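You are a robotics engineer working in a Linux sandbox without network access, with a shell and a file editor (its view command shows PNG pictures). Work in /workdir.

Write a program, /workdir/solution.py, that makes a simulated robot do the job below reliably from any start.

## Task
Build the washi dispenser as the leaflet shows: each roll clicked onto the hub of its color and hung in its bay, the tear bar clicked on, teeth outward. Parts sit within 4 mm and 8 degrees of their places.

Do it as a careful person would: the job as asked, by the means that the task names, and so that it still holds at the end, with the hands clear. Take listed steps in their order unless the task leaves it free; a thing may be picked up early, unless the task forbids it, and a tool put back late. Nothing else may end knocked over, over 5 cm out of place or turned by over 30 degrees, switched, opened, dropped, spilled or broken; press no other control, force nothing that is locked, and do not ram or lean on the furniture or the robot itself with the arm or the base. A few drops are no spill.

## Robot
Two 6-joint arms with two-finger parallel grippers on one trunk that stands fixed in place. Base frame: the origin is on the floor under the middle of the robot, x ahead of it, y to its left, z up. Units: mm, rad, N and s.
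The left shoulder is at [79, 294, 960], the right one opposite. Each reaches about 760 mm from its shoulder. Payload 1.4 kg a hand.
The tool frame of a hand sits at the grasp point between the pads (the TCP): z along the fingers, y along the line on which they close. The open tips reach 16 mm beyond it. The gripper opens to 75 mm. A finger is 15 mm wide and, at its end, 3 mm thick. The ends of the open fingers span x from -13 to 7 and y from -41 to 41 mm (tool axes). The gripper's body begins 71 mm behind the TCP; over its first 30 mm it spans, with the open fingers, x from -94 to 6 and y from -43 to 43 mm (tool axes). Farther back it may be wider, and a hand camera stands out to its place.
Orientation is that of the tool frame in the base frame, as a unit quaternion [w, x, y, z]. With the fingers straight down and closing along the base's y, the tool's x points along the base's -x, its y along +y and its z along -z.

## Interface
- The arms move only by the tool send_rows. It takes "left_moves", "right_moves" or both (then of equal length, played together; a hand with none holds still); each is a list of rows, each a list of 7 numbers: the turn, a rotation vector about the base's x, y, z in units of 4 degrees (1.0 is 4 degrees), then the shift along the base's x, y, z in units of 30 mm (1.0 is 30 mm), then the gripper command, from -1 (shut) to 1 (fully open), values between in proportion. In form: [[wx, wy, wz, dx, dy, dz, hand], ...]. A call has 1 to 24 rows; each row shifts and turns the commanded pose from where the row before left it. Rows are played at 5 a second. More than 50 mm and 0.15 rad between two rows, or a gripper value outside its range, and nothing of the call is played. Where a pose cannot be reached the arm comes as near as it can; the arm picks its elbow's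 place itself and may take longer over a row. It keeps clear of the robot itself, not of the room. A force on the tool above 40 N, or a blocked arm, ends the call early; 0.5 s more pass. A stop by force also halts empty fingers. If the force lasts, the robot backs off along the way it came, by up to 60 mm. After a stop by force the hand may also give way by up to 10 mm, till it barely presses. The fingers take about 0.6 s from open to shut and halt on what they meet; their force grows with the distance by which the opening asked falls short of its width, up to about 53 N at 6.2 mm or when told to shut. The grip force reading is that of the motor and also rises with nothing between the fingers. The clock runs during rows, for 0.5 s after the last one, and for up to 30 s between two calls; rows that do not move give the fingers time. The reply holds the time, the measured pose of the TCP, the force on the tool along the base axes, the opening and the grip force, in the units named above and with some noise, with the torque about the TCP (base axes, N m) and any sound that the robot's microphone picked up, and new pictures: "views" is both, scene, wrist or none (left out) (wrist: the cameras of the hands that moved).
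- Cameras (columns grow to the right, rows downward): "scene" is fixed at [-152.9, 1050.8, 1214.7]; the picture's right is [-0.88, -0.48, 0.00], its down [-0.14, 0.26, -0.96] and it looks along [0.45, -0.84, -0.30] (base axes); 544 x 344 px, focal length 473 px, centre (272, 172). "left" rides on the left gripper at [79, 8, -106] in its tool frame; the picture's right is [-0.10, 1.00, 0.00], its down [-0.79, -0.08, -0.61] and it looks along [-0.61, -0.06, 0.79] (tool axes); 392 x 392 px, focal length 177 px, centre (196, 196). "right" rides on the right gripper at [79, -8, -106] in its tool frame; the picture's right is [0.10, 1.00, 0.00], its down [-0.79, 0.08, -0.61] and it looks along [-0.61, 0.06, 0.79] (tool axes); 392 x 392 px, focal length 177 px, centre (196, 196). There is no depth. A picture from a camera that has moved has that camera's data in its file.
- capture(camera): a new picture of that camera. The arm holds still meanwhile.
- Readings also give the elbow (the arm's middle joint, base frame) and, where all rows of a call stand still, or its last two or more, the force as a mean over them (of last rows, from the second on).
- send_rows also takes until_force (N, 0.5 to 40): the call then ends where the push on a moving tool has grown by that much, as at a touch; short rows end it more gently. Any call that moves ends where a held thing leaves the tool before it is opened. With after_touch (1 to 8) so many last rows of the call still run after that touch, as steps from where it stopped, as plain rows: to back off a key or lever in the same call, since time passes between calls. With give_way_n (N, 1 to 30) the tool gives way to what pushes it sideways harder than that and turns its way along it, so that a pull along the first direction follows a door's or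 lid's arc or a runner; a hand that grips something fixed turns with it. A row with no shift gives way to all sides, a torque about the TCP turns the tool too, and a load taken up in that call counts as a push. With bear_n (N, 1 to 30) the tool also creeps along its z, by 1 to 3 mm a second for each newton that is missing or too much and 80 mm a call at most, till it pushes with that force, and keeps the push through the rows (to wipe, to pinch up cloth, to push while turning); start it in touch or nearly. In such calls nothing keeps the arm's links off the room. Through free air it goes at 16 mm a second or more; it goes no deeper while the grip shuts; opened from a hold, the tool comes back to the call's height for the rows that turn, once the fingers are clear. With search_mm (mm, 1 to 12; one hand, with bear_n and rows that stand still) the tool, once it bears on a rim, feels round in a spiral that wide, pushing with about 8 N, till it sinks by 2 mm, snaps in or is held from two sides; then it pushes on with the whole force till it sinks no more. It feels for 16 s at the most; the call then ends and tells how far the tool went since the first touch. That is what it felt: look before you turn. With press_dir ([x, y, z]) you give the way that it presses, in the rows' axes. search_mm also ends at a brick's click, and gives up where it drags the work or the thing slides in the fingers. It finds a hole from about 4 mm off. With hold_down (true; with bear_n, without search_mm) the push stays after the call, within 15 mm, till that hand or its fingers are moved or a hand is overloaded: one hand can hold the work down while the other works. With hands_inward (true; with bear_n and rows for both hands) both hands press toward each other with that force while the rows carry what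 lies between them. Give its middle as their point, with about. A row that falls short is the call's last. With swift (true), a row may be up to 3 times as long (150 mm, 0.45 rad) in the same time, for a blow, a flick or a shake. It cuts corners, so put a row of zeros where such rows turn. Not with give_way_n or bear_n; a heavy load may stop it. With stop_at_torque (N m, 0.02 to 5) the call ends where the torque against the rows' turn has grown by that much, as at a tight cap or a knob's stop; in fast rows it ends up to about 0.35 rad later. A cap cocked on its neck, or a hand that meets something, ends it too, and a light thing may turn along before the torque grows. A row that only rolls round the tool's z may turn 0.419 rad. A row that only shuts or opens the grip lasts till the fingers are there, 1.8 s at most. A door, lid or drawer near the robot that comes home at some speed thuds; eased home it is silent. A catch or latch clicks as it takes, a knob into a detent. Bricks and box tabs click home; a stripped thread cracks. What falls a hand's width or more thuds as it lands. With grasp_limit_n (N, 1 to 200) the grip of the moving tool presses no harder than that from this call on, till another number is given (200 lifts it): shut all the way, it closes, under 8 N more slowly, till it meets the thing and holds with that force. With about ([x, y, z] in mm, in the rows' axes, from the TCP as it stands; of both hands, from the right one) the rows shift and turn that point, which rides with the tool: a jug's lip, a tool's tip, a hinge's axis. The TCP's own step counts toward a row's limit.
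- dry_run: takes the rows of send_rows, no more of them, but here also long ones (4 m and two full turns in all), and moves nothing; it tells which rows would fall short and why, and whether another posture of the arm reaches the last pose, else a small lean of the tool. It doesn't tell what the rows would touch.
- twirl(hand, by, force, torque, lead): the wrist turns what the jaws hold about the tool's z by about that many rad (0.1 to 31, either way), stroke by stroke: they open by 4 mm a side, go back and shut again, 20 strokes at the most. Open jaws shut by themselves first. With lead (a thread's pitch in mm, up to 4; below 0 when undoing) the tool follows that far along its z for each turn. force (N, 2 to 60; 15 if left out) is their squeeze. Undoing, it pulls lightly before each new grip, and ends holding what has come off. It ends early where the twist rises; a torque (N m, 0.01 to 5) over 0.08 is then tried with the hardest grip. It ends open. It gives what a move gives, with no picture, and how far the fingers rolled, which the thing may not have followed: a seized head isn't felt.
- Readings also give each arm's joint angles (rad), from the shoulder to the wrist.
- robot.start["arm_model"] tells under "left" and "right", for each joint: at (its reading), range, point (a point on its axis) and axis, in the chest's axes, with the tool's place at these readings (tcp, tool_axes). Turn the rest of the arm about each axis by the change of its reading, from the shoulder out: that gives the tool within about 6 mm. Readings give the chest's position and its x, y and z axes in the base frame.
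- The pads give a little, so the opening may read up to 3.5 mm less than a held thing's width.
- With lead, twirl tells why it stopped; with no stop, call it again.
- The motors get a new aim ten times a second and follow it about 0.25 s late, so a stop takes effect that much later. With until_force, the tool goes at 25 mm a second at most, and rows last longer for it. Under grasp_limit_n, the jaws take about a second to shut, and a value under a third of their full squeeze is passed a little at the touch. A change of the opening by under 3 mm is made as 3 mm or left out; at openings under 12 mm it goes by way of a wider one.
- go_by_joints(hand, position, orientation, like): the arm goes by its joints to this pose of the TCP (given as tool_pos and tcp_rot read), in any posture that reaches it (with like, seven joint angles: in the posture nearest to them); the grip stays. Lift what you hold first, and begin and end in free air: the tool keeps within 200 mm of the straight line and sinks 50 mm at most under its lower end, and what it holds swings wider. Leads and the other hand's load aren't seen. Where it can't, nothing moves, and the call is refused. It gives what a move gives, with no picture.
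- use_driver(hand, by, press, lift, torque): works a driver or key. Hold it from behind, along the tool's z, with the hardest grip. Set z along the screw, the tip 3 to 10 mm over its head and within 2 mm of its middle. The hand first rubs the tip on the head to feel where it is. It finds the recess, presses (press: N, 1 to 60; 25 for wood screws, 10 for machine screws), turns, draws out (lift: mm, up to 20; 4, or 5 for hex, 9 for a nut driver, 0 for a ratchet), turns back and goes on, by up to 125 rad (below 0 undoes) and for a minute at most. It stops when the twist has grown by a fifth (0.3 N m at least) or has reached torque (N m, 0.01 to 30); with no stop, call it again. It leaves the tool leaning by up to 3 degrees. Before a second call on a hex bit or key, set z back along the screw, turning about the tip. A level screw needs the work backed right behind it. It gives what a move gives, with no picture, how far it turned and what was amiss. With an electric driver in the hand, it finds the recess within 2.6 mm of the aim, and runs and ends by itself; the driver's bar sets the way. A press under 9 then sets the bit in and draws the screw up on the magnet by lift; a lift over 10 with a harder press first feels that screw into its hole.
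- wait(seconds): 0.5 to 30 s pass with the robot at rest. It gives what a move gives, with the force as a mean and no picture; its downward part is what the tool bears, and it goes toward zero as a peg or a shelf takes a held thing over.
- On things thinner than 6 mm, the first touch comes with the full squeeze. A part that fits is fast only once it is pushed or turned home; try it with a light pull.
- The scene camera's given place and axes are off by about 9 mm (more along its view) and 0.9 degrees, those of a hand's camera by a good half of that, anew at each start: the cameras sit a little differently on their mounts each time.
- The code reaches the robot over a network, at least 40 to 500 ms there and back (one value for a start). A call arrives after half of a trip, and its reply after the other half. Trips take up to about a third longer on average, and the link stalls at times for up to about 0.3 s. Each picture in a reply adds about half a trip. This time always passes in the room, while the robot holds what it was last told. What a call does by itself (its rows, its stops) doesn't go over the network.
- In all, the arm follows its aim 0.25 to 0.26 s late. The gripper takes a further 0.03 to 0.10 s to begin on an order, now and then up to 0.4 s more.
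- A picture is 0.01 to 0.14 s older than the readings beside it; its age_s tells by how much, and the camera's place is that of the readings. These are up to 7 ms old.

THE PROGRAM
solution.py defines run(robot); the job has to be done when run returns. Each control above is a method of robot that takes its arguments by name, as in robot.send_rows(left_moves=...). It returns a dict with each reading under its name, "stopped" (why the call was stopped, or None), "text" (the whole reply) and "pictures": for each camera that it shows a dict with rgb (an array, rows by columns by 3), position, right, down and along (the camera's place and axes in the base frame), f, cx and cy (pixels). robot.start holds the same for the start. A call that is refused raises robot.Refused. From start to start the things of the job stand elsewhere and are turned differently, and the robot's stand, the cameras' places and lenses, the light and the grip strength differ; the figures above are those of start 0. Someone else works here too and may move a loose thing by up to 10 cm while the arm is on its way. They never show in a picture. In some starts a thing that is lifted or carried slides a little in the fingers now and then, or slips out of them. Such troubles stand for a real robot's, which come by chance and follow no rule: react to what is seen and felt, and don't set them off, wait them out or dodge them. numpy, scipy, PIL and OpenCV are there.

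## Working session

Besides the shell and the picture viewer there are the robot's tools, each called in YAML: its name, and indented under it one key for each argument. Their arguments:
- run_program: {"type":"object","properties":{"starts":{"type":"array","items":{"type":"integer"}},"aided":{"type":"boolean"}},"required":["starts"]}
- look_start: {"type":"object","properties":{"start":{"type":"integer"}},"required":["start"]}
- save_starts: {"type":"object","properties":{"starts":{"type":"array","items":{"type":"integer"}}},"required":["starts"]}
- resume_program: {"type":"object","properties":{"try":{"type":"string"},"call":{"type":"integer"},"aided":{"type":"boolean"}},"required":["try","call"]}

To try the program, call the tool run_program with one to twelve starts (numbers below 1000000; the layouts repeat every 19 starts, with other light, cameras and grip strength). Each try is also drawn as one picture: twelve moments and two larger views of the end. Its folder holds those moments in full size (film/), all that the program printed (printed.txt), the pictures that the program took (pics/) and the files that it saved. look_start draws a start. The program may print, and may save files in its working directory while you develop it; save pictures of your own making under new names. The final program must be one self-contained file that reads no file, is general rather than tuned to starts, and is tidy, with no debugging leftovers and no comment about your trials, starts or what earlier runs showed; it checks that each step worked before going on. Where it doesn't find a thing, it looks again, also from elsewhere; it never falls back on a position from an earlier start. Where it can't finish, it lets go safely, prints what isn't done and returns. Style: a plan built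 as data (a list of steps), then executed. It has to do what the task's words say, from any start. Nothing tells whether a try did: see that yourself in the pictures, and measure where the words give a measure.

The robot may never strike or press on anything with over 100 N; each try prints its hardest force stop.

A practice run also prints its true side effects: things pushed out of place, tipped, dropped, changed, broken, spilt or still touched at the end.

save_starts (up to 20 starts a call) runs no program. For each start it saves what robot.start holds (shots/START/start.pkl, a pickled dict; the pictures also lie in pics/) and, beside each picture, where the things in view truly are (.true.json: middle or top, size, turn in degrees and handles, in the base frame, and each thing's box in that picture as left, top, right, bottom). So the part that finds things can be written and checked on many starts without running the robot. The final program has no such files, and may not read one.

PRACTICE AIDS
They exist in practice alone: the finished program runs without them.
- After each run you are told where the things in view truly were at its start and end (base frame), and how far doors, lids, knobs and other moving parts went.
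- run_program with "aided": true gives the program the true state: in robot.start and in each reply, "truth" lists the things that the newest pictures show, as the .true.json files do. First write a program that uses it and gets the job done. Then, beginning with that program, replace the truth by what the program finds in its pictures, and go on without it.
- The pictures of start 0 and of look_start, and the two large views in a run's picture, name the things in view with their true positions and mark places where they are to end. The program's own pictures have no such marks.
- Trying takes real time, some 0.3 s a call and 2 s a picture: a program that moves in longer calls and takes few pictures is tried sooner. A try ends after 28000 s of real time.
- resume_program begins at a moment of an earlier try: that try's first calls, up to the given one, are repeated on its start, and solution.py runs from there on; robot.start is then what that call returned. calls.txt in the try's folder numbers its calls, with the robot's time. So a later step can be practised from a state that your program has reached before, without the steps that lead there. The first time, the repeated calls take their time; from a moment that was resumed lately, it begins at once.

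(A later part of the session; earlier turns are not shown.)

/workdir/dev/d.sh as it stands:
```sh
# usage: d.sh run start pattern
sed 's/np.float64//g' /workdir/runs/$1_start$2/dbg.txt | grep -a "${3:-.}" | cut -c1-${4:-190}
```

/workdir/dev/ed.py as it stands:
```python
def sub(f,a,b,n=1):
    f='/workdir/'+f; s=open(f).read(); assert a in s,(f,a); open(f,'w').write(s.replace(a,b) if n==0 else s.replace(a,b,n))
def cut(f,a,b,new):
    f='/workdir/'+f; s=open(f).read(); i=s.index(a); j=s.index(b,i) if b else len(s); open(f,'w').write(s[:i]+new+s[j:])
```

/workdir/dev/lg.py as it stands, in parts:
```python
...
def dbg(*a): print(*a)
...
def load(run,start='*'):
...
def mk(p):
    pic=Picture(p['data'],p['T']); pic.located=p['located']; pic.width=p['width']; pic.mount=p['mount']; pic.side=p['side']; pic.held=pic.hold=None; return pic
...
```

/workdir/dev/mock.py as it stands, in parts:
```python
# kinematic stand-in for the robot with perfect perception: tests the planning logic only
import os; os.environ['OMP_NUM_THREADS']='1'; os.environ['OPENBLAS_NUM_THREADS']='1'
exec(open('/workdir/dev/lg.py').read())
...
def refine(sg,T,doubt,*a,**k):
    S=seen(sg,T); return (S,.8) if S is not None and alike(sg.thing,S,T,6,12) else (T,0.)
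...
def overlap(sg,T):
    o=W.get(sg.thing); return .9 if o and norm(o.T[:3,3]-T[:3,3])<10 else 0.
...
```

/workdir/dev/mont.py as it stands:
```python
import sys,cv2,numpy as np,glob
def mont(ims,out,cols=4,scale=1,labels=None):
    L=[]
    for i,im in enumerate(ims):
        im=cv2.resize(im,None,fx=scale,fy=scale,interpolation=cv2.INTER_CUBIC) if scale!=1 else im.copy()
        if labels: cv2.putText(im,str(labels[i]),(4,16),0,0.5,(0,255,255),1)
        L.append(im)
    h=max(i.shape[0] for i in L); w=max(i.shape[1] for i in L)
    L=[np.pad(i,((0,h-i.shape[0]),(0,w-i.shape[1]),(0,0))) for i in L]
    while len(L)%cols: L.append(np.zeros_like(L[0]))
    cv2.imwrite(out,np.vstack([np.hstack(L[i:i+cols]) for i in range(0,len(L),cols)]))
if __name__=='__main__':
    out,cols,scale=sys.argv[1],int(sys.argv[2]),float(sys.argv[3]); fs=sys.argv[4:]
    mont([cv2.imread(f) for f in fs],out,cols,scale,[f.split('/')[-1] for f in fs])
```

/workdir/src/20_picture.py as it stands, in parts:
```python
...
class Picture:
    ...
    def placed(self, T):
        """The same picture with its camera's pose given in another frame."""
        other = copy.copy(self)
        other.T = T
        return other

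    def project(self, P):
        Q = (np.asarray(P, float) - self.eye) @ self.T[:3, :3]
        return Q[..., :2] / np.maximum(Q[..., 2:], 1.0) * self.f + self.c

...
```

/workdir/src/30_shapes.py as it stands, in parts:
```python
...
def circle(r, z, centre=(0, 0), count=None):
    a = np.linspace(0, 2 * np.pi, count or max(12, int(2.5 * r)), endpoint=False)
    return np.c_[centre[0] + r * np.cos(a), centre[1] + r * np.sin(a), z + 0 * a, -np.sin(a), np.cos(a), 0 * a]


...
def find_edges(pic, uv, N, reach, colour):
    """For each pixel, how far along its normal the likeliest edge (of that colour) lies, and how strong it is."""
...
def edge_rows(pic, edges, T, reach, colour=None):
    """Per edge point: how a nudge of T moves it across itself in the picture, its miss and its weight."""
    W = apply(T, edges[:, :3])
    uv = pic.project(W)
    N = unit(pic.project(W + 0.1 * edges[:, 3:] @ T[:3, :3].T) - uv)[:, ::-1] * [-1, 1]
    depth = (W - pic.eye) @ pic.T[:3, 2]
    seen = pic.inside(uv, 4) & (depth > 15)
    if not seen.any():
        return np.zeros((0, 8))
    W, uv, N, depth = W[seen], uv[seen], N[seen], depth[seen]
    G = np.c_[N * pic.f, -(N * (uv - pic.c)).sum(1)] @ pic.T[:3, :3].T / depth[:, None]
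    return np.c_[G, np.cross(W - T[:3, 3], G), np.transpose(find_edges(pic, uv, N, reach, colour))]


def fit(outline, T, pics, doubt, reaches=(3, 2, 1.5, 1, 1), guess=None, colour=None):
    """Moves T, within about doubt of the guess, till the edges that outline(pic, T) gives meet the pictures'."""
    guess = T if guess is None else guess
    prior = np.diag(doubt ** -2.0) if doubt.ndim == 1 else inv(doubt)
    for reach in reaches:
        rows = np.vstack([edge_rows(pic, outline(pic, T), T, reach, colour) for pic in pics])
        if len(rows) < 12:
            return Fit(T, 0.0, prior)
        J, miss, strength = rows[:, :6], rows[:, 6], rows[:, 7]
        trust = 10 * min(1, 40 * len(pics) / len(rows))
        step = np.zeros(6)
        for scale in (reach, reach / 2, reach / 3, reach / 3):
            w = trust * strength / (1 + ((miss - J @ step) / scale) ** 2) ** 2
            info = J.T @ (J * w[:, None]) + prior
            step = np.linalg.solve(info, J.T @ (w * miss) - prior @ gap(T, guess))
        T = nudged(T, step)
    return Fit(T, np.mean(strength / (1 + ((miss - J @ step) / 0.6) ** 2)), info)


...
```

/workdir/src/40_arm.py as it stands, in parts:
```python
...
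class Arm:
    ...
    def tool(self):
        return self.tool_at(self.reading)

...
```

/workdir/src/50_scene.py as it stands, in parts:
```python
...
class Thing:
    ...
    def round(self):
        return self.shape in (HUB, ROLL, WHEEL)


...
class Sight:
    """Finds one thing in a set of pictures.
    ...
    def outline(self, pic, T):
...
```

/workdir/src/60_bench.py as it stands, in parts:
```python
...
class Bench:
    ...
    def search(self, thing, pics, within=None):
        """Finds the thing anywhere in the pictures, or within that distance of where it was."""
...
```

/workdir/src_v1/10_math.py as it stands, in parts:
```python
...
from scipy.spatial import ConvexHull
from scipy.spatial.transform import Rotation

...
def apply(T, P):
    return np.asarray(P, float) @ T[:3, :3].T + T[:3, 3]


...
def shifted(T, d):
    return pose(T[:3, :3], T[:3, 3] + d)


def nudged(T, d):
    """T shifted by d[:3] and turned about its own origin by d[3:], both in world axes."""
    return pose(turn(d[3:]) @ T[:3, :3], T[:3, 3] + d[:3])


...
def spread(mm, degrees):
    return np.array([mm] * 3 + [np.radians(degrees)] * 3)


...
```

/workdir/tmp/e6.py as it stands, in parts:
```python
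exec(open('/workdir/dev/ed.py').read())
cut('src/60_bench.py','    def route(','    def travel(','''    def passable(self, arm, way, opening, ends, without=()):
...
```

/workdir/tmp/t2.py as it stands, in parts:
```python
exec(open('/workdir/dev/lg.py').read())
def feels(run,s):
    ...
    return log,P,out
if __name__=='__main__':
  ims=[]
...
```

resume_program:
  try: "015_start8"
  call: 210

```text
start 8: the program ran to its end; ended at 391 s after 2 calls; force stops 0; side effects: wd hub yellow is still touched; picture: runs/016_start8/film.png
truly, at the start (base frame, mm): dispenser stand middle [519.0, -79.0, 774.0], turned 76.0 degrees; pink hub middle [419.0, 132.0, 763.0], turned -2.0 degrees; yellow hub middle [378.0, 204.0, 762.0], turned -134.0 degrees; green hub middle [450.0, 268.0, 762.0], turned -171.0 degrees; purple hub middle [340.0, 80.0, 762.0], turned 31.0 degrees; pink washi roll middle [364.0, -243.0, 755.0], turned -14.0 degrees; yellow washi roll middle [383.0, -81.0, 755.0], turned 65.0 degrees; green washi roll middle [350.0, -362.0, 755.0], turned 71.0 degrees; purple washi roll middle [490.0, -254.0, 755.0], turned -88.0 degrees; tear bar middle [589.0, -256.0, 752.0], turned -83.0 degrees; hub holder middle [496.0, 152.0, 752.0], turned -89.0 degrees; blue work mat middle [461.0, -53.0, 744.0], turned -89.0 degrees
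truly, at the end (base frame, mm): dispenser stand middle [519.0, -79.0, 774.0], turned 76.0 degrees; pink hub middle [497.0, -121.0, 788.0], turned -14.0 degrees; yellow hub middle [457.0, 194.0, 767.0], turned 121.0 degrees; green hub middle [451.0, 269.0, 762.0], turned -171.0 degrees; purple hub middle [340.0, 80.0, 762.0], turned 31.0 degrees; pink washi roll middle [497.0, -121.0, 788.0], turned 166.0 degrees; yellow washi roll middle [383.0, -81.0, 755.0], turned 65.0 degrees; green washi roll middle [350.0, -362.0, 755.0], turned 71.0 degrees; purple washi roll middle [490.0, -254.0, 755.0], turned -88.0 degrees; tear bar middle [589.0, -256.0, 752.0], turned -83.0 degrees; hub holder middle [496.0, 154.0, 752.0], turned -89.0 degrees; blue work mat middle [461.0, -53.0, 744.0], turned -89.0 degrees; mounting board middle [450.0, -730.0, 901.0], turned -90.0 degrees; washi dispenser leaflet middle [778.0, 48.0, 873.0], turned -87.0 degrees
[454.8, 186.7, 786.5] 372.9
{'stopped': None, 'time_s': 390.0, 'left_tool_pos': [457.2, 195.0, 779.1], 'left_tcp_rot': [0.082, 0.78, 0.617, -0.069], 'left_wrist_force': [-4.9, -2.3, 8.8], 'left_mean force': [-0.97, -0.7, 8.19], 'left_wrist_torque': [0.09, 0.02, 0.02], 'left_width': 27.3, 'left_grip_force': 51.4, 'the left tool went since the first touch': [1.7, 4.5, -4.5]}
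[457.3, 195.0, 779.1] [-3.3, -2.8, 9.7] 391.2
```

```bash
cd /workdir; cat > tmp/t4.py <<'EOF'
import re,glob,collections
R=collections.defaultdict(list)
for f in sorted(glob.glob('/workdir/runs/01[235]_start*/dbg.txt')):
    kind=None; L=open(f,errors='ignore').read().split('\n')
    for i,l in enumerate(L):
        if ' goal ' in l: kind='wheel' if 'on its' in l else 'hub' if 'hub' in l else 'roll' if 'roll' in l else 'bar'
        if ' rest ' in l or 'stand to' in l: kind='down'
        m=re.search(r' (lower|press|wriggle) (\S+) \[(.*?)\] \[(.*?)\]',l)
        if m:
            g=list(map(float,m[3].split())); F=list(map(float,m[4].split()))
            if m[1]=='lower' and not re.search(' (lower|wriggle)',L[i+1]): R[kind,'end'].append((round(g[2],1),round(F[2])))
            if m[1]=='wriggle' and m[2]=='1.5': R[kind,'catch'].append(round(g[2],1))
            if m[1]=='press' and 'snap' in L[i-1]: R[kind,'snap'].append((m[2],round(g[2],1),round(F[2])))
for k in sorted(R): print(k,len(R[k]),sorted(R[k])[::max(1,len(R[k])//16)])
EOF
python3 tmp/t4.py
```

```text
('bar', 'end') 5 [(0.4, 6), (0.6, 3), (0.9, 4), (1.4, 4), (2.2, 3)]
('bar', 'snap') 5 [('12', -1.3, 15), ('18', -3.1, 19), ('9', -1.9, 13), ('9', -1.8, 12), ('9', -1.6, 13)]
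('down', 'catch') 1 [0.3]
('down', 'end') 42 [(-1.5, 3), (-0.9, 2), (-0.7, 0), (-0.6, 2), (-0.5, -3), (-0.5, 7), (-0.3, 1), (-0.3, 3), (-0.2, 2), (-0.2, 5), (-0.1, 0), (-0.1, 1), (-0.0, 0), (0.1, 1), (0.1, 5), (0.2, 1), (0.3, -2), (0.6, -3), (0.8, 1), (0.9, 3), (1.9, -4)]
('hub', 'catch') 7 [3.6, 3.6, 3.8, 4.7, 4.7, 4.7, 5.0]
('hub', 'end') 32 [(-0.5, 6), (-0.4, 3), (-0.3, 5), (-0.2, 3), (-0.2, 5), (-0.2, 7), (-0.1, 4), (0.0, 1), (0.0, 4), (0.0, 7), (0.1, 4), (0.2, 4), (0.4, 3), (0.5, 2), (0.6, 6), (3.1, 10)]
('roll', 'catch') 1 [13.3]
('roll', 'end') 33 [(-0.3, 3), (-0.0, 3), (0.1, 5), (0.2, 3), (0.2, 6), (0.3, 7), (0.4, 2), (0.4, 7), (0.5, 3), (0.5, 6), (0.6, 5), (0.6, 8), (0.8, 9), (0.9, 6), (1.0, 7), (1.2, 5), (1.6, 7)]
('roll', 'snap') 33 [('12', -3.6, 15), ('12', -3.2, 18), ('12', -2.5, 14), ('12', -2.5, 17), ('12', -2.2, 14), ('18', -4.8, 20), ('9', -3.1, 18), ('9', -2.8, 19), ('9', -2.3, 11), ('9', -2.2, 17), ('9', -2.0, 18), ('9', -1.9, 20), ('9', -1.8, 16), ('9', -1.7, 18), ('9', -1.6, 15), ('9', -1.5, 17), ('9', -0.9, 13)]
('wheel', 'catch') 26 [2.1, 3.6, 4.9, 5.1, 6.9, 7.4, 7.5, 7.7, 14.7, 16.3, 16.4, 16.5, 16.5, 16.5, 16.6, 16.6, 16.8, 16.9, 17.0, 17.2, 18.8, 18.9, 20.4, 20.8, 25.1, 25.6]
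('wheel', 'end') 31 [(-0.5, 1), (0.1, 0), (0.2, 0), (0.4, 0), (0.4, 0), (0.4, 0), (0.4, 1), (0.4, 1), (0.8, 0), (0.8, 1), (0.8, 1), (0.9, 0), (0.9, 1), (1.0, 0), (1.1, 0), (1.2, 0), (1.3, 0), (1.5, 1), (1.6, 0), (1.6, 1), (1.7, 0), (1.7, 1), (1.7, 2), (1.8, 1), (1.9, 1), (2.0, 0), (2.0, 1), (2.1, 0), (2.2, 1), (2.3, 1), (2.6, 5)]
```

```bash
cd /workdir; sh dev/d.sh 015 8 | sed -n '/STEP hang the purple/,$p' | grep "goal\|feel\|wriggle 1.5\|TROUBLE\|pass" | cut -c1-150 | head -34; echo; sh dev/d.sh 015 10 | sed -n '/STEP hang the pink/,$p' | grep "goal\|feel\|wriggle 1.5\|TROUBLE\|search pink\|confirm pink" | cut -c1-150 | head -24
```

```text
c661 feel purple roll on its hub [-0.74 -0.05 11.08] [ 0.04  0.01  0.01 -0.01  0.08  0.  ] 0.85 41.6
c683 feel purple roll on its hub [ 1.53  0.01 14.13] [ 0.22  0.01  0.67 -0.13 -0.19  0.1 ] 0.83 42.9
c683 goal purple roll on its hub -2.84 [46.5 10.  44. ] tool z [-0.21 -0.77 -0.6 ]
c687 feel purple roll on its hub [ 1.86 -0.07 13.73] [ 0.32 -0.08 -0.4   0.12  0.41 -0.09] 0.8 42.9
c690 feel purple roll on its hub [ 1.96 -0.07 13.65] [ 0.1   0.   -0.08  0.01  0.08 -0.01] 0.8 42.9
c694 wriggle 1.5 [ 0.49 -1.47 25.08 -1.14  0.2  -0.21] [ 5.6 -0.6  0.4]
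c697 TROUBLE the purple roll on its hub does not go in
c700 goal purple roll on its hub -3.0 [46.5 10.  44. ] tool z [-0.21 -0.77 -0.61]
c702 feel purple roll on its hub [ 1.91 -0.07 13.7 ] [-0.05 -0.    0.05  0.01 -0.13 -0.  ] 0.79 42.9
c708 feel purple roll on its hub [ 1.89 -0.06 13.78] [-0.02  0.01  0.08 -0.03  0.08  0.02] 0.8 42.9
c721 wriggle 1.5 [-0.82 -1.36  7.54 -2.44  0.36 -0.39] [5.6 0.2 3.7]
c724 TROUBLE the purple roll on its hub does not go in
c727 goal purple roll on its hub -2.98 [46.5 10.  44. ] tool z [-0.21 -0.77 -0.61]
c729 feel purple roll on its hub [ 1.84 -0.06 13.83] [-0.05  0.    0.06 -0.02 -0.05  0.01] 0.79 42.9
c735 feel purple roll on its hub [ 1.96 -0.08 13.69] [ 0.12 -0.02 -0.14  0.01 -0.02 -0.01] 0.79 42.9
c748 wriggle 1.5 [ 0.09 -0.53  7.69 -1.97  0.36 -0.35] [5.  2.3 2.8]
c751 TROUBLE the purple roll on its hub does not go in
c757 feel purple roll on its hub [ 1.65 -0.04 14.09] [-0.31  0.04  0.4  -0.   -0.58  0.  ] 0.82 42.9
c788 feel purple roll on its hub [-0.73 -0.08 16.53] [-1.75 -0.08  3.86  0.21  0.04 -0.16] 0.85 42.9
c788 goal purple roll on its hub -1.87 [46.5 10.  44. ] tool z [-0.22 -0.77 -0.6 ]
c791 feel purple roll on its hub [-0.52 -0.13 16.33] [ 0.21 -0.06 -0.2   0.02  0.36 -0.02] 0.82 42.9
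c797 feel purple roll on its hub [-0.42 -0.09 16.2 ] [ 0.1   0.04 -0.13 -0.02  0.04  0.01] 0.82 42.9
c810 wriggle 1.5 [ 0.59 -1.43  5.13 -1.07  0.32 -0.19] [ 4.6 -0.1  1.5]
c813 TROUBLE the purple roll on its hub does not go in
c816 goal purple roll on its hub -1.98 [46.5 10.  44. ] tool z [-0.21 -0.76 -0.61]
c818 feel purple roll on its hub [-0.49 -0.1  16.33] [-0.07 -0.01  0.14 -0.03 -0.    0.02] 0.81 42.9
c824 feel purple roll on its hub [-0.41 -0.1  16.25] [ 0.08 -0.   -0.08 -0.    0.03  0.  ] 0.82 42.9
c832 wriggle 1.5 [ 0.27 -0.68  4.93 -1.28  0.09  0.23] [-1.8  0.9  1.1]
c835 TROUBLE the purple roll on its hub does not go in
c840 feel purple roll on its hub [-0.26 -0.11 16.64] [ 0.15 -0.    0.39  0.03  1.23 -0.02] 0.79 42.9
c869 feel purple roll on its hub [ 0.8   0.01 11.72] [-0.04  0.01  0.27 -0.19 -0.51  0.03] 0.85 41.6
c871 feel purple roll on its hub [ 0.84  0.01 11.74] [ 0.04  0.    0.02 -0.04  0.13  0.01] 0.85 41.6
c892 feel purple roll on its hub [ 0.65  0.   12.49] [ 0.77  0.    0.7  -0.07 -0.21  0.01] 0.84 42.9
c894 feel purple roll on its hub [ 0.63 -0.01 12.52] [-0.01 -0.01  0.03  0.02 -0.   -0.  ] 0.83 42.9

c153 feel pink roll on its hub [-1.34  0.   11.91] [ 0.23  0.02  0.41 -0.11 -5.23  0.01] 0.71 41.6
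c155 feel pink roll on its hub [-1.65 -0.05 12.31] [-0.31 -0.05  0.4  -0.15 -0.47  0.02] 0.67 41.6
c168 feel pink roll on its hub [-0.65  0.36 25.98] [ 0.03  0.36  0.24  0.43 -0.   -0.75] 0.62 18.0
c168 goal pink roll on its hub -3.24 [-46.5  10.   50. ] tool z [ 0.18  0.47 -0.86]
c171 feel pink roll on its hub [-5.48  0.43 34.52] [-4.83  0.07  8.55  1.64  0.04 -2.86] 0.68 17.8
c171 goal pink roll on its hub -1.65 [-46.5  10.   44. ] tool z [ 0.07  0.26 -0.96]
c173 feel pink roll on its hub [-5.67  0.46 34.44] [-0.19  0.03 -0.08 -0.13  0.01  0.22] 0.69 17.8
c179 feel pink roll on its hub [-5.85  0.47 34.3 ] [-0.18  0.01 -0.14 -0.04 -0.04  0.1 ] 0.7 17.8
c187 wriggle 1.5 [-1.75 -0.76  3.6   0.06  0.61  0.13] [3.4 3.1 4.8]
c190 TROUBLE the pink roll on its hub does not go in
c192 goal pink roll on its hub -1.77 [-46.5  10.   48. ] tool z [ 0.16  0.48 -0.86]
c194 feel pink roll on its hub [-5.49  0.4  34.4 ] [ 0.36 -0.08  0.1   0.22 -0.01 -0.38] 0.69 17.8
c200 feel pink roll on its hub [-5.59  0.41 34.4 ] [-0.1   0.01  0.    0.02  0.   -0.04] 0.7 17.8
c211 wriggle 1.5 [ 0.39  1.   16.45  0.66 -0.03  0.23] [ 0.3 -0.2  8.8]
c214 TROUBLE the pink roll on its hub does not go in
c217 goal pink roll on its hub -1.74 [-46.5  10.   48. ] tool z [ 0.16  0.48 -0.86]
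c219 feel pink roll on its hub [-5.82  0.4  34.4 ] [-0.23 -0.01  0.   -0.1  -0.01  0.19] 0.69 17.8
c225 feel pink roll on its hub [-5.52  0.4  34.38] [ 0.3   0.   -0.02  0.05  0.01 -0.09] 0.7 17.8
c238 confirm pink roll on its hub [ 64.47 -77.01  40.95] moved [ 2.41 -2.33  0.95 -1.08 -5.03 -7.46] 0.4
c242 search pink roll on its hub [ 60.92 -88.1   55.67] [0.84 0.02 0.55] 0.45
c246 search pink roll on its hub [ 74.5  -53.16   8.31] [-0.92 -0.06 -0.39] 0.48
c270 search pink roll on its hub [ 60.3  -89.    56.91] [ 0.84 -0.09 -0.54] 0.45
c294 search pink roll on its hub [ 56.07 -88.76  58.45] [ 0.5  -0.66  0.56] 0.53
c298 search pink roll on its hub [ 60.93 -88.63  54.15] [-0.99  0.09 -0.05] 0.47
```

```bash
cd /workdir; cat > dev/feelset.py <<'EOF'
exec(open('/workdir/dev/lg.py').read())
import re
S=[]
for d in sorted(glob.glob('/workdir/runs/01[235]_start*')):
    run_,s=int(d.split('/')[-1][:3]),d.split('start')[-1]
    log,P=load(run_,s); F=[]; i=-1
    for n,kw,r in log:
        if n=='note:pic': i+=1
        if n=='note:feel': F.append((i,kw))
    k=0; first=True; g=0
    for l in open(d+'/dbg.txt',errors='ignore'):
        if ' closed ' in l: first=True; g+=1
        if ' feel ' in l:
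            i,kw=F[k]; k+=1; v=np.array(list(map(float,re.findall(r'\[(.*?)\]',l)[1].split())))*spread(1,1)
            if first: H0=nudged(kw['hold'],-v); first=False
            if kw['shape']=='stand': continue
            p=P[i]; S.append(dict(id=f'{run_}/{s}/c{p["call"]}',g=(run_,s,g),name=kw['shape'],H0=H0,p={k_:p[k_] for k_ in ('data','T','located','width','mount','side','things')}))
pickle.dump(S,open('/workdir/tmp/feelset.pkl','wb')); print(len(S),Counter((x['name'].split(' ',1)[1],abs(x['H0'][1,2])>.9) for x in S))
EOF
python3 dev/feelset.py
cat > dev/feeltest.py <<'EOF'
import os; os.environ['OMP_NUM_THREADS']='1'; os.environ['OPENBLAS_NUM_THREADS']='1'
exec(open('/workdir/dev/lg.py').read())
cv2.setNumThreads(1)
S=pickle.load(open('/workdir/tmp/feelset.pkl','rb'))
def kind(x): return ('wheelF' if abs(x['H0'][1,2])>.9 else 'wheel') if 'on its' in x['name'] else x['name'].split()[1]
def shape_of(n): return WHEEL if 'on its' in n else {'hub':HUB,'roll':ROLL,'bar':BAR,'stand':STAND,'holder':HOLDER}[n.split()[-1]]
def sight_of(x):
    pic=mk(x['p']); th=Thing(x['name'],x['name'].split()[0].replace('tear','red'),shape_of(x['name']))
    others=[(shape_of(n),inv(pic.tool)@T) for n,T in x['p']['things'] if T is not None and n!=x['name'] and norm(T[:3,3]-pic.tool[:3,3])>5]
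    return Sight(th,[pic.placed(pic.mount)],others)
def one(x):
    sg=sight_of(x); H=x['H0']; T,q=sg.refine(H,IN_THE_PADS)
    tries=[sg.refine(nudged(H,np.array([a,0,z,0,0,0])),4*IN_THE_PADS) for a,z in ((0,0),(-5,6),(5,-5),(-7,11),(0,5),(-5,0))]
    B,qb=max(tries,key=lambda f:f[1]); return gap(T,H)[:3],q,gap(B,H)[:3],qb
if __name__=='__main__':
    import multiprocessing as mp
    kinds=sys.argv[1].split(','); sub=[]
    for k in kinds: L=[x for x in S if kind(x)==k]; sub+=L[::max(1,len(L)//(130 if k=='wheelF' else 45))]
    with mp.Pool(2) as pool: R=pool.map(one,sub)
    for k in kinds:
        r=[(x['id'],)+y for x,y in zip(sub,R) if kind(x)==k]; A=np.array([y[1] for y in r]); Bm=np.array([y[3] for y in r]); q=np.array([y[2] for y in r]); dq=np.array([y[4]-y[2] for y in r])
        far=norm(Bm,axis=1)>3
        print(k,len(r),'local mean',A.mean(0),'sd',A.std(0),'| global med',np.median(Bm,0),'far',far.sum(),'dq',np.sort(dq[far])[::-1][:8],'| q',np.percentile(q,[0,10,50]))
        if len(sys.argv)>2: print([ (y[0],np.round(y[3]).tolist()) for y,f,d in zip(r,far,dq) if f and d>.03][:12])
EOF
time python3 dev/feeltest.py wheelF,wheel,hub,roll,bar v
```

```text
586 Counter({('roll on its hub', np.True_): 161, ('roll', np.False_): 159, ('hub', np.False_): 120, ('roll on its hub', np.False_): 120, ('bar', np.False_): 26})
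wheelF 161 local mean [-0.32 -0.06 -0.07] sd [0.7  0.18 0.48] | global med [-1.59  0.11  1.81] far 77 dq [0.13 0.11 0.11 0.11 0.1  0.1  0.1  0.1 ] | q [0.5  0.59 0.68]
[('12/5/c121', [-3.0, -0.0, 2.0]), ('12/5/c254', [-4.0, -0.0, 1.0]), ('12/5/c258', [-5.0, 0.0, 3.0]), ('12/5/c264', [-4.0, 0.0, 2.0]), ('12/5/c267', [-5.0, 0.0, 3.0]), ('12/5/c273', [-5.0, 0.0, 3.0]), ('12/5/c532', [-3.0, 1.0, 1.0]), ('12/5/c535', [-4.0, 0.0, 2.0]), ('12/5/c540', [-3.0, 0.0, 1.0]), ('12/5/c546', [-4.0, 0.0, 2.0]), ('13/1/c308', [-3.0, -0.0, 5.0]), ('13/1/c314', [-3.0, -0.0, 4.0])]
wheel 60 local mean [ 0.03 -0.01  0.18] sd [0.72 0.06 0.58] | global med [-0.23 -0.02  0.3 ] far 6 dq [0.11 0.07 0.04 0.03 0.02 0.02] | q [0.4  0.67 0.8 ]
[('15/18/c675', [-4.0, 0.0, 3.0]), ('15/2/c305', [-2.0, -0.0, 2.0]), ('15/2/c674', [-1.0, -0.0, 6.0]), ('15/8/c788', [-2.0, -0.0, 4.0])]
hub 60 local mean [ 0.06 -0.01  0.2 ] sd [0.62 0.05 0.48] | global med [-0.05 -0.05  0.6 ] far 2 dq [0.08 0.01] | q [0.51 0.64 0.74]
[('13/1/c347', [-3.0, 0.0, 2.0])]
roll 53 local mean [-0.13 -0.03  0.31] sd [0.48 0.06 0.64] | global med [-0.3  -0.05  0.52] far 3 dq [0.22 0.03 0.03] | q [0.43 0.49 0.65]
[('15/18/c75', [-0.0, -0.0, 6.0]), ('15/2/c654', [-0.0, 0.0, 5.0])]
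bar 26 local mean [-0.64 -0.07 -0.32] sd [0.87 0.15 0.36] | global med [-0.97 -0.1   0.01] far 4 dq [0.34 0.26 0.04 0.02] | q [0.44 0.69 0.77]
[('13/0/c643', [-4.0, -0.0, 2.0]), ('15/2/c833', [-7.0, 1.0, 7.0]), ('15/2/c836', [-7.0, 0.0, 7.0])]
real	0m19.691s
user	0m38.206s
sys	0m0.338s
```

```bash
cd /workdir; cat > tmp/e7.py <<'EOF'
exec(open('/workdir/dev/ed.py').read())
sub('src/30_shapes.py','''    """Per edge point: how a nudge of T moves it across itself in the picture, its miss and its weight."""''',
'''    """Per edge point: how a nudge of T moves it across itself in the picture, its miss, its edge's strength,
    and its share, which is small where the points crowd."""''')
sub('src/30_shapes.py','np.zeros((0, 8))','np.zeros((0, 9))')
sub('src/30_shapes.py','''    return np.c_[G, np.cross(W - T[:3, 3], G), np.transpose(find_edges(pic, uv, N, reach, colour))]''',
'''    share = 1 / np.maximum(0, 1 - cdist(uv, uv) / 2.5).sum(1)
    return np.c_[G, np.cross(W - T[:3, 3], G), np.transpose(find_edges(pic, uv, N, reach, colour)), share]''')
sub('src/30_shapes.py','''        J, miss, strength = rows[:, :6], rows[:, 6], rows[:, 7]
        trust = 10 * min(1, 40 * len(pics) / len(rows))
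''','''        J, (miss, strength, share) = rows[:, :6], rows[:, 6:].T
        trust = 10 * share * min(1, 40 * len(pics) / share.sum())
''')
sub('src/30_shapes.py','np.mean(strength / (1 + ((miss - J @ step) / 0.6) ** 2)), info)','np.average(strength / (1 + ((miss - J @ step) / 0.6) ** 2), weights=share), info)')
sub('src/10_math.py','from scipy.spatial.transform','from scipy.spatial.distance import cdist\nfrom scipy.spatial.transform')
EOF
python3 tmp/e7.py; python3 dev/feeltest.py wheelF,wheel,hub,roll,bar
```

```text
wheelF 161 local mean [-0.32 -0.04 -0.02] sd [0.75 0.14 0.62] | global med [-1.08 -0.01  1.18] far 41 dq [0.12 0.09 0.09 0.09 0.09 0.09 0.08 0.08] | q [0.52 0.59 0.68]
wheel 60 local mean [-0.   -0.01  0.26] sd [0.78 0.06 0.63] | global med [-0.18 -0.04  0.4 ] far 5 dq [0.09 0.07 0.04 0.03 0.02] | q [0.42 0.67 0.81]
hub 60 local mean [ 0.06 -0.02  0.21] sd [0.62 0.05 0.47] | global med [-0.15 -0.06  0.82] far 2 dq [0.09 0.01] | q [0.49 0.65 0.75]
roll 53 local mean [-0.12 -0.03  0.29] sd [0.48 0.06 0.63] | global med [-0.31 -0.06  0.61] far 4 dq [0.22 0.04 0.03 0.02] | q [0.42 0.49 0.66]
bar 26 local mean [-0.61 -0.07 -0.34] sd [0.9  0.14 0.47] | global med [-1.05 -0.1  -0.03] far 4 dq [0.42 0.28 0.04 0.02] | q [0.37 0.66 0.77]
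```

```bash
cd /workdir; cat > tmp/t5.py <<'EOF'
__name__='x'; exec(open('/workdir/dev/feeltest.py').read())
L=[x for x in S if kind(x)=='wheelF']; L=list({x['g']:x for x in L}.values()); R=[(one(x),x) for x in L]; R.sort(key=lambda r:-(r[0][3]-r[0][1])*(norm(r[0][2])>3)); ims=[]
for (a,q,b,qb),x in R[:4]:
    sg=sight_of(x); pic=sg.pics[0]; col=[]; print(x['id'],a,round(q,2),b,round(qb,2))
    for d in (a,b):
        T,_=sg.refine(shifted(x['H0'],d),IN_THE_PADS*[.1,1,.1,1,1,1]); print('   overlap',round(sg.overlap(T),2),'q',round(_,2))
        u,v=pic.project(x['H0'][:3,3]).astype(int); z=6; x0,y0=u-25,v-36
        im=cv2.resize((255*(pic.rgb[y0:y0+72,x0:x0+50,::-1]/255.)**.6).astype(np.uint8),None,fx=z,fy=z,interpolation=cv2.INTER_CUBIC)
        for uu,vv in pic.project(apply(T,sg.outline(pic,T)[:,:3])): cv2.circle(im,(int(((uu-x0+.5)*z-.5)*16),int(((vv-y0+.5)*z-.5)*16)),16,(255,255,0),-1,cv2.LINE_AA,4)
        col.append(im)
    ims.append(np.vstack(col))
mont(ims,'/workdir/tmp/a.png',4)
EOF
python3 tmp/t5.py
```

```text
15/10/c225 [ 0.38 -0.05  0.09] 0.58 [-1.92 -0.34  2.61] 0.67
   overlap 0.67 q 0.58
   overlap 0.7 q 0.6
12/5/c273 [-1.9 -0.2 -0.2] 0.71 [-4.92  0.14  3.04] 0.78
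   overlap 0.83 q 0.71
   overlap 0.86 q 0.79
15/18/c772 [-0.57 -0.44  1.03] 0.61 [-1.25 -0.47  6.45] 0.68
   overlap 0.72 q 0.61
   overlap 0.76 q 0.68
15/2/c705 [0.26 0.08 0.68] 0.71 [-1.09  0.57  3.1 ] 0.75
   overlap 0.74 q 0.71
   overlap 0.76 q 0.74
```

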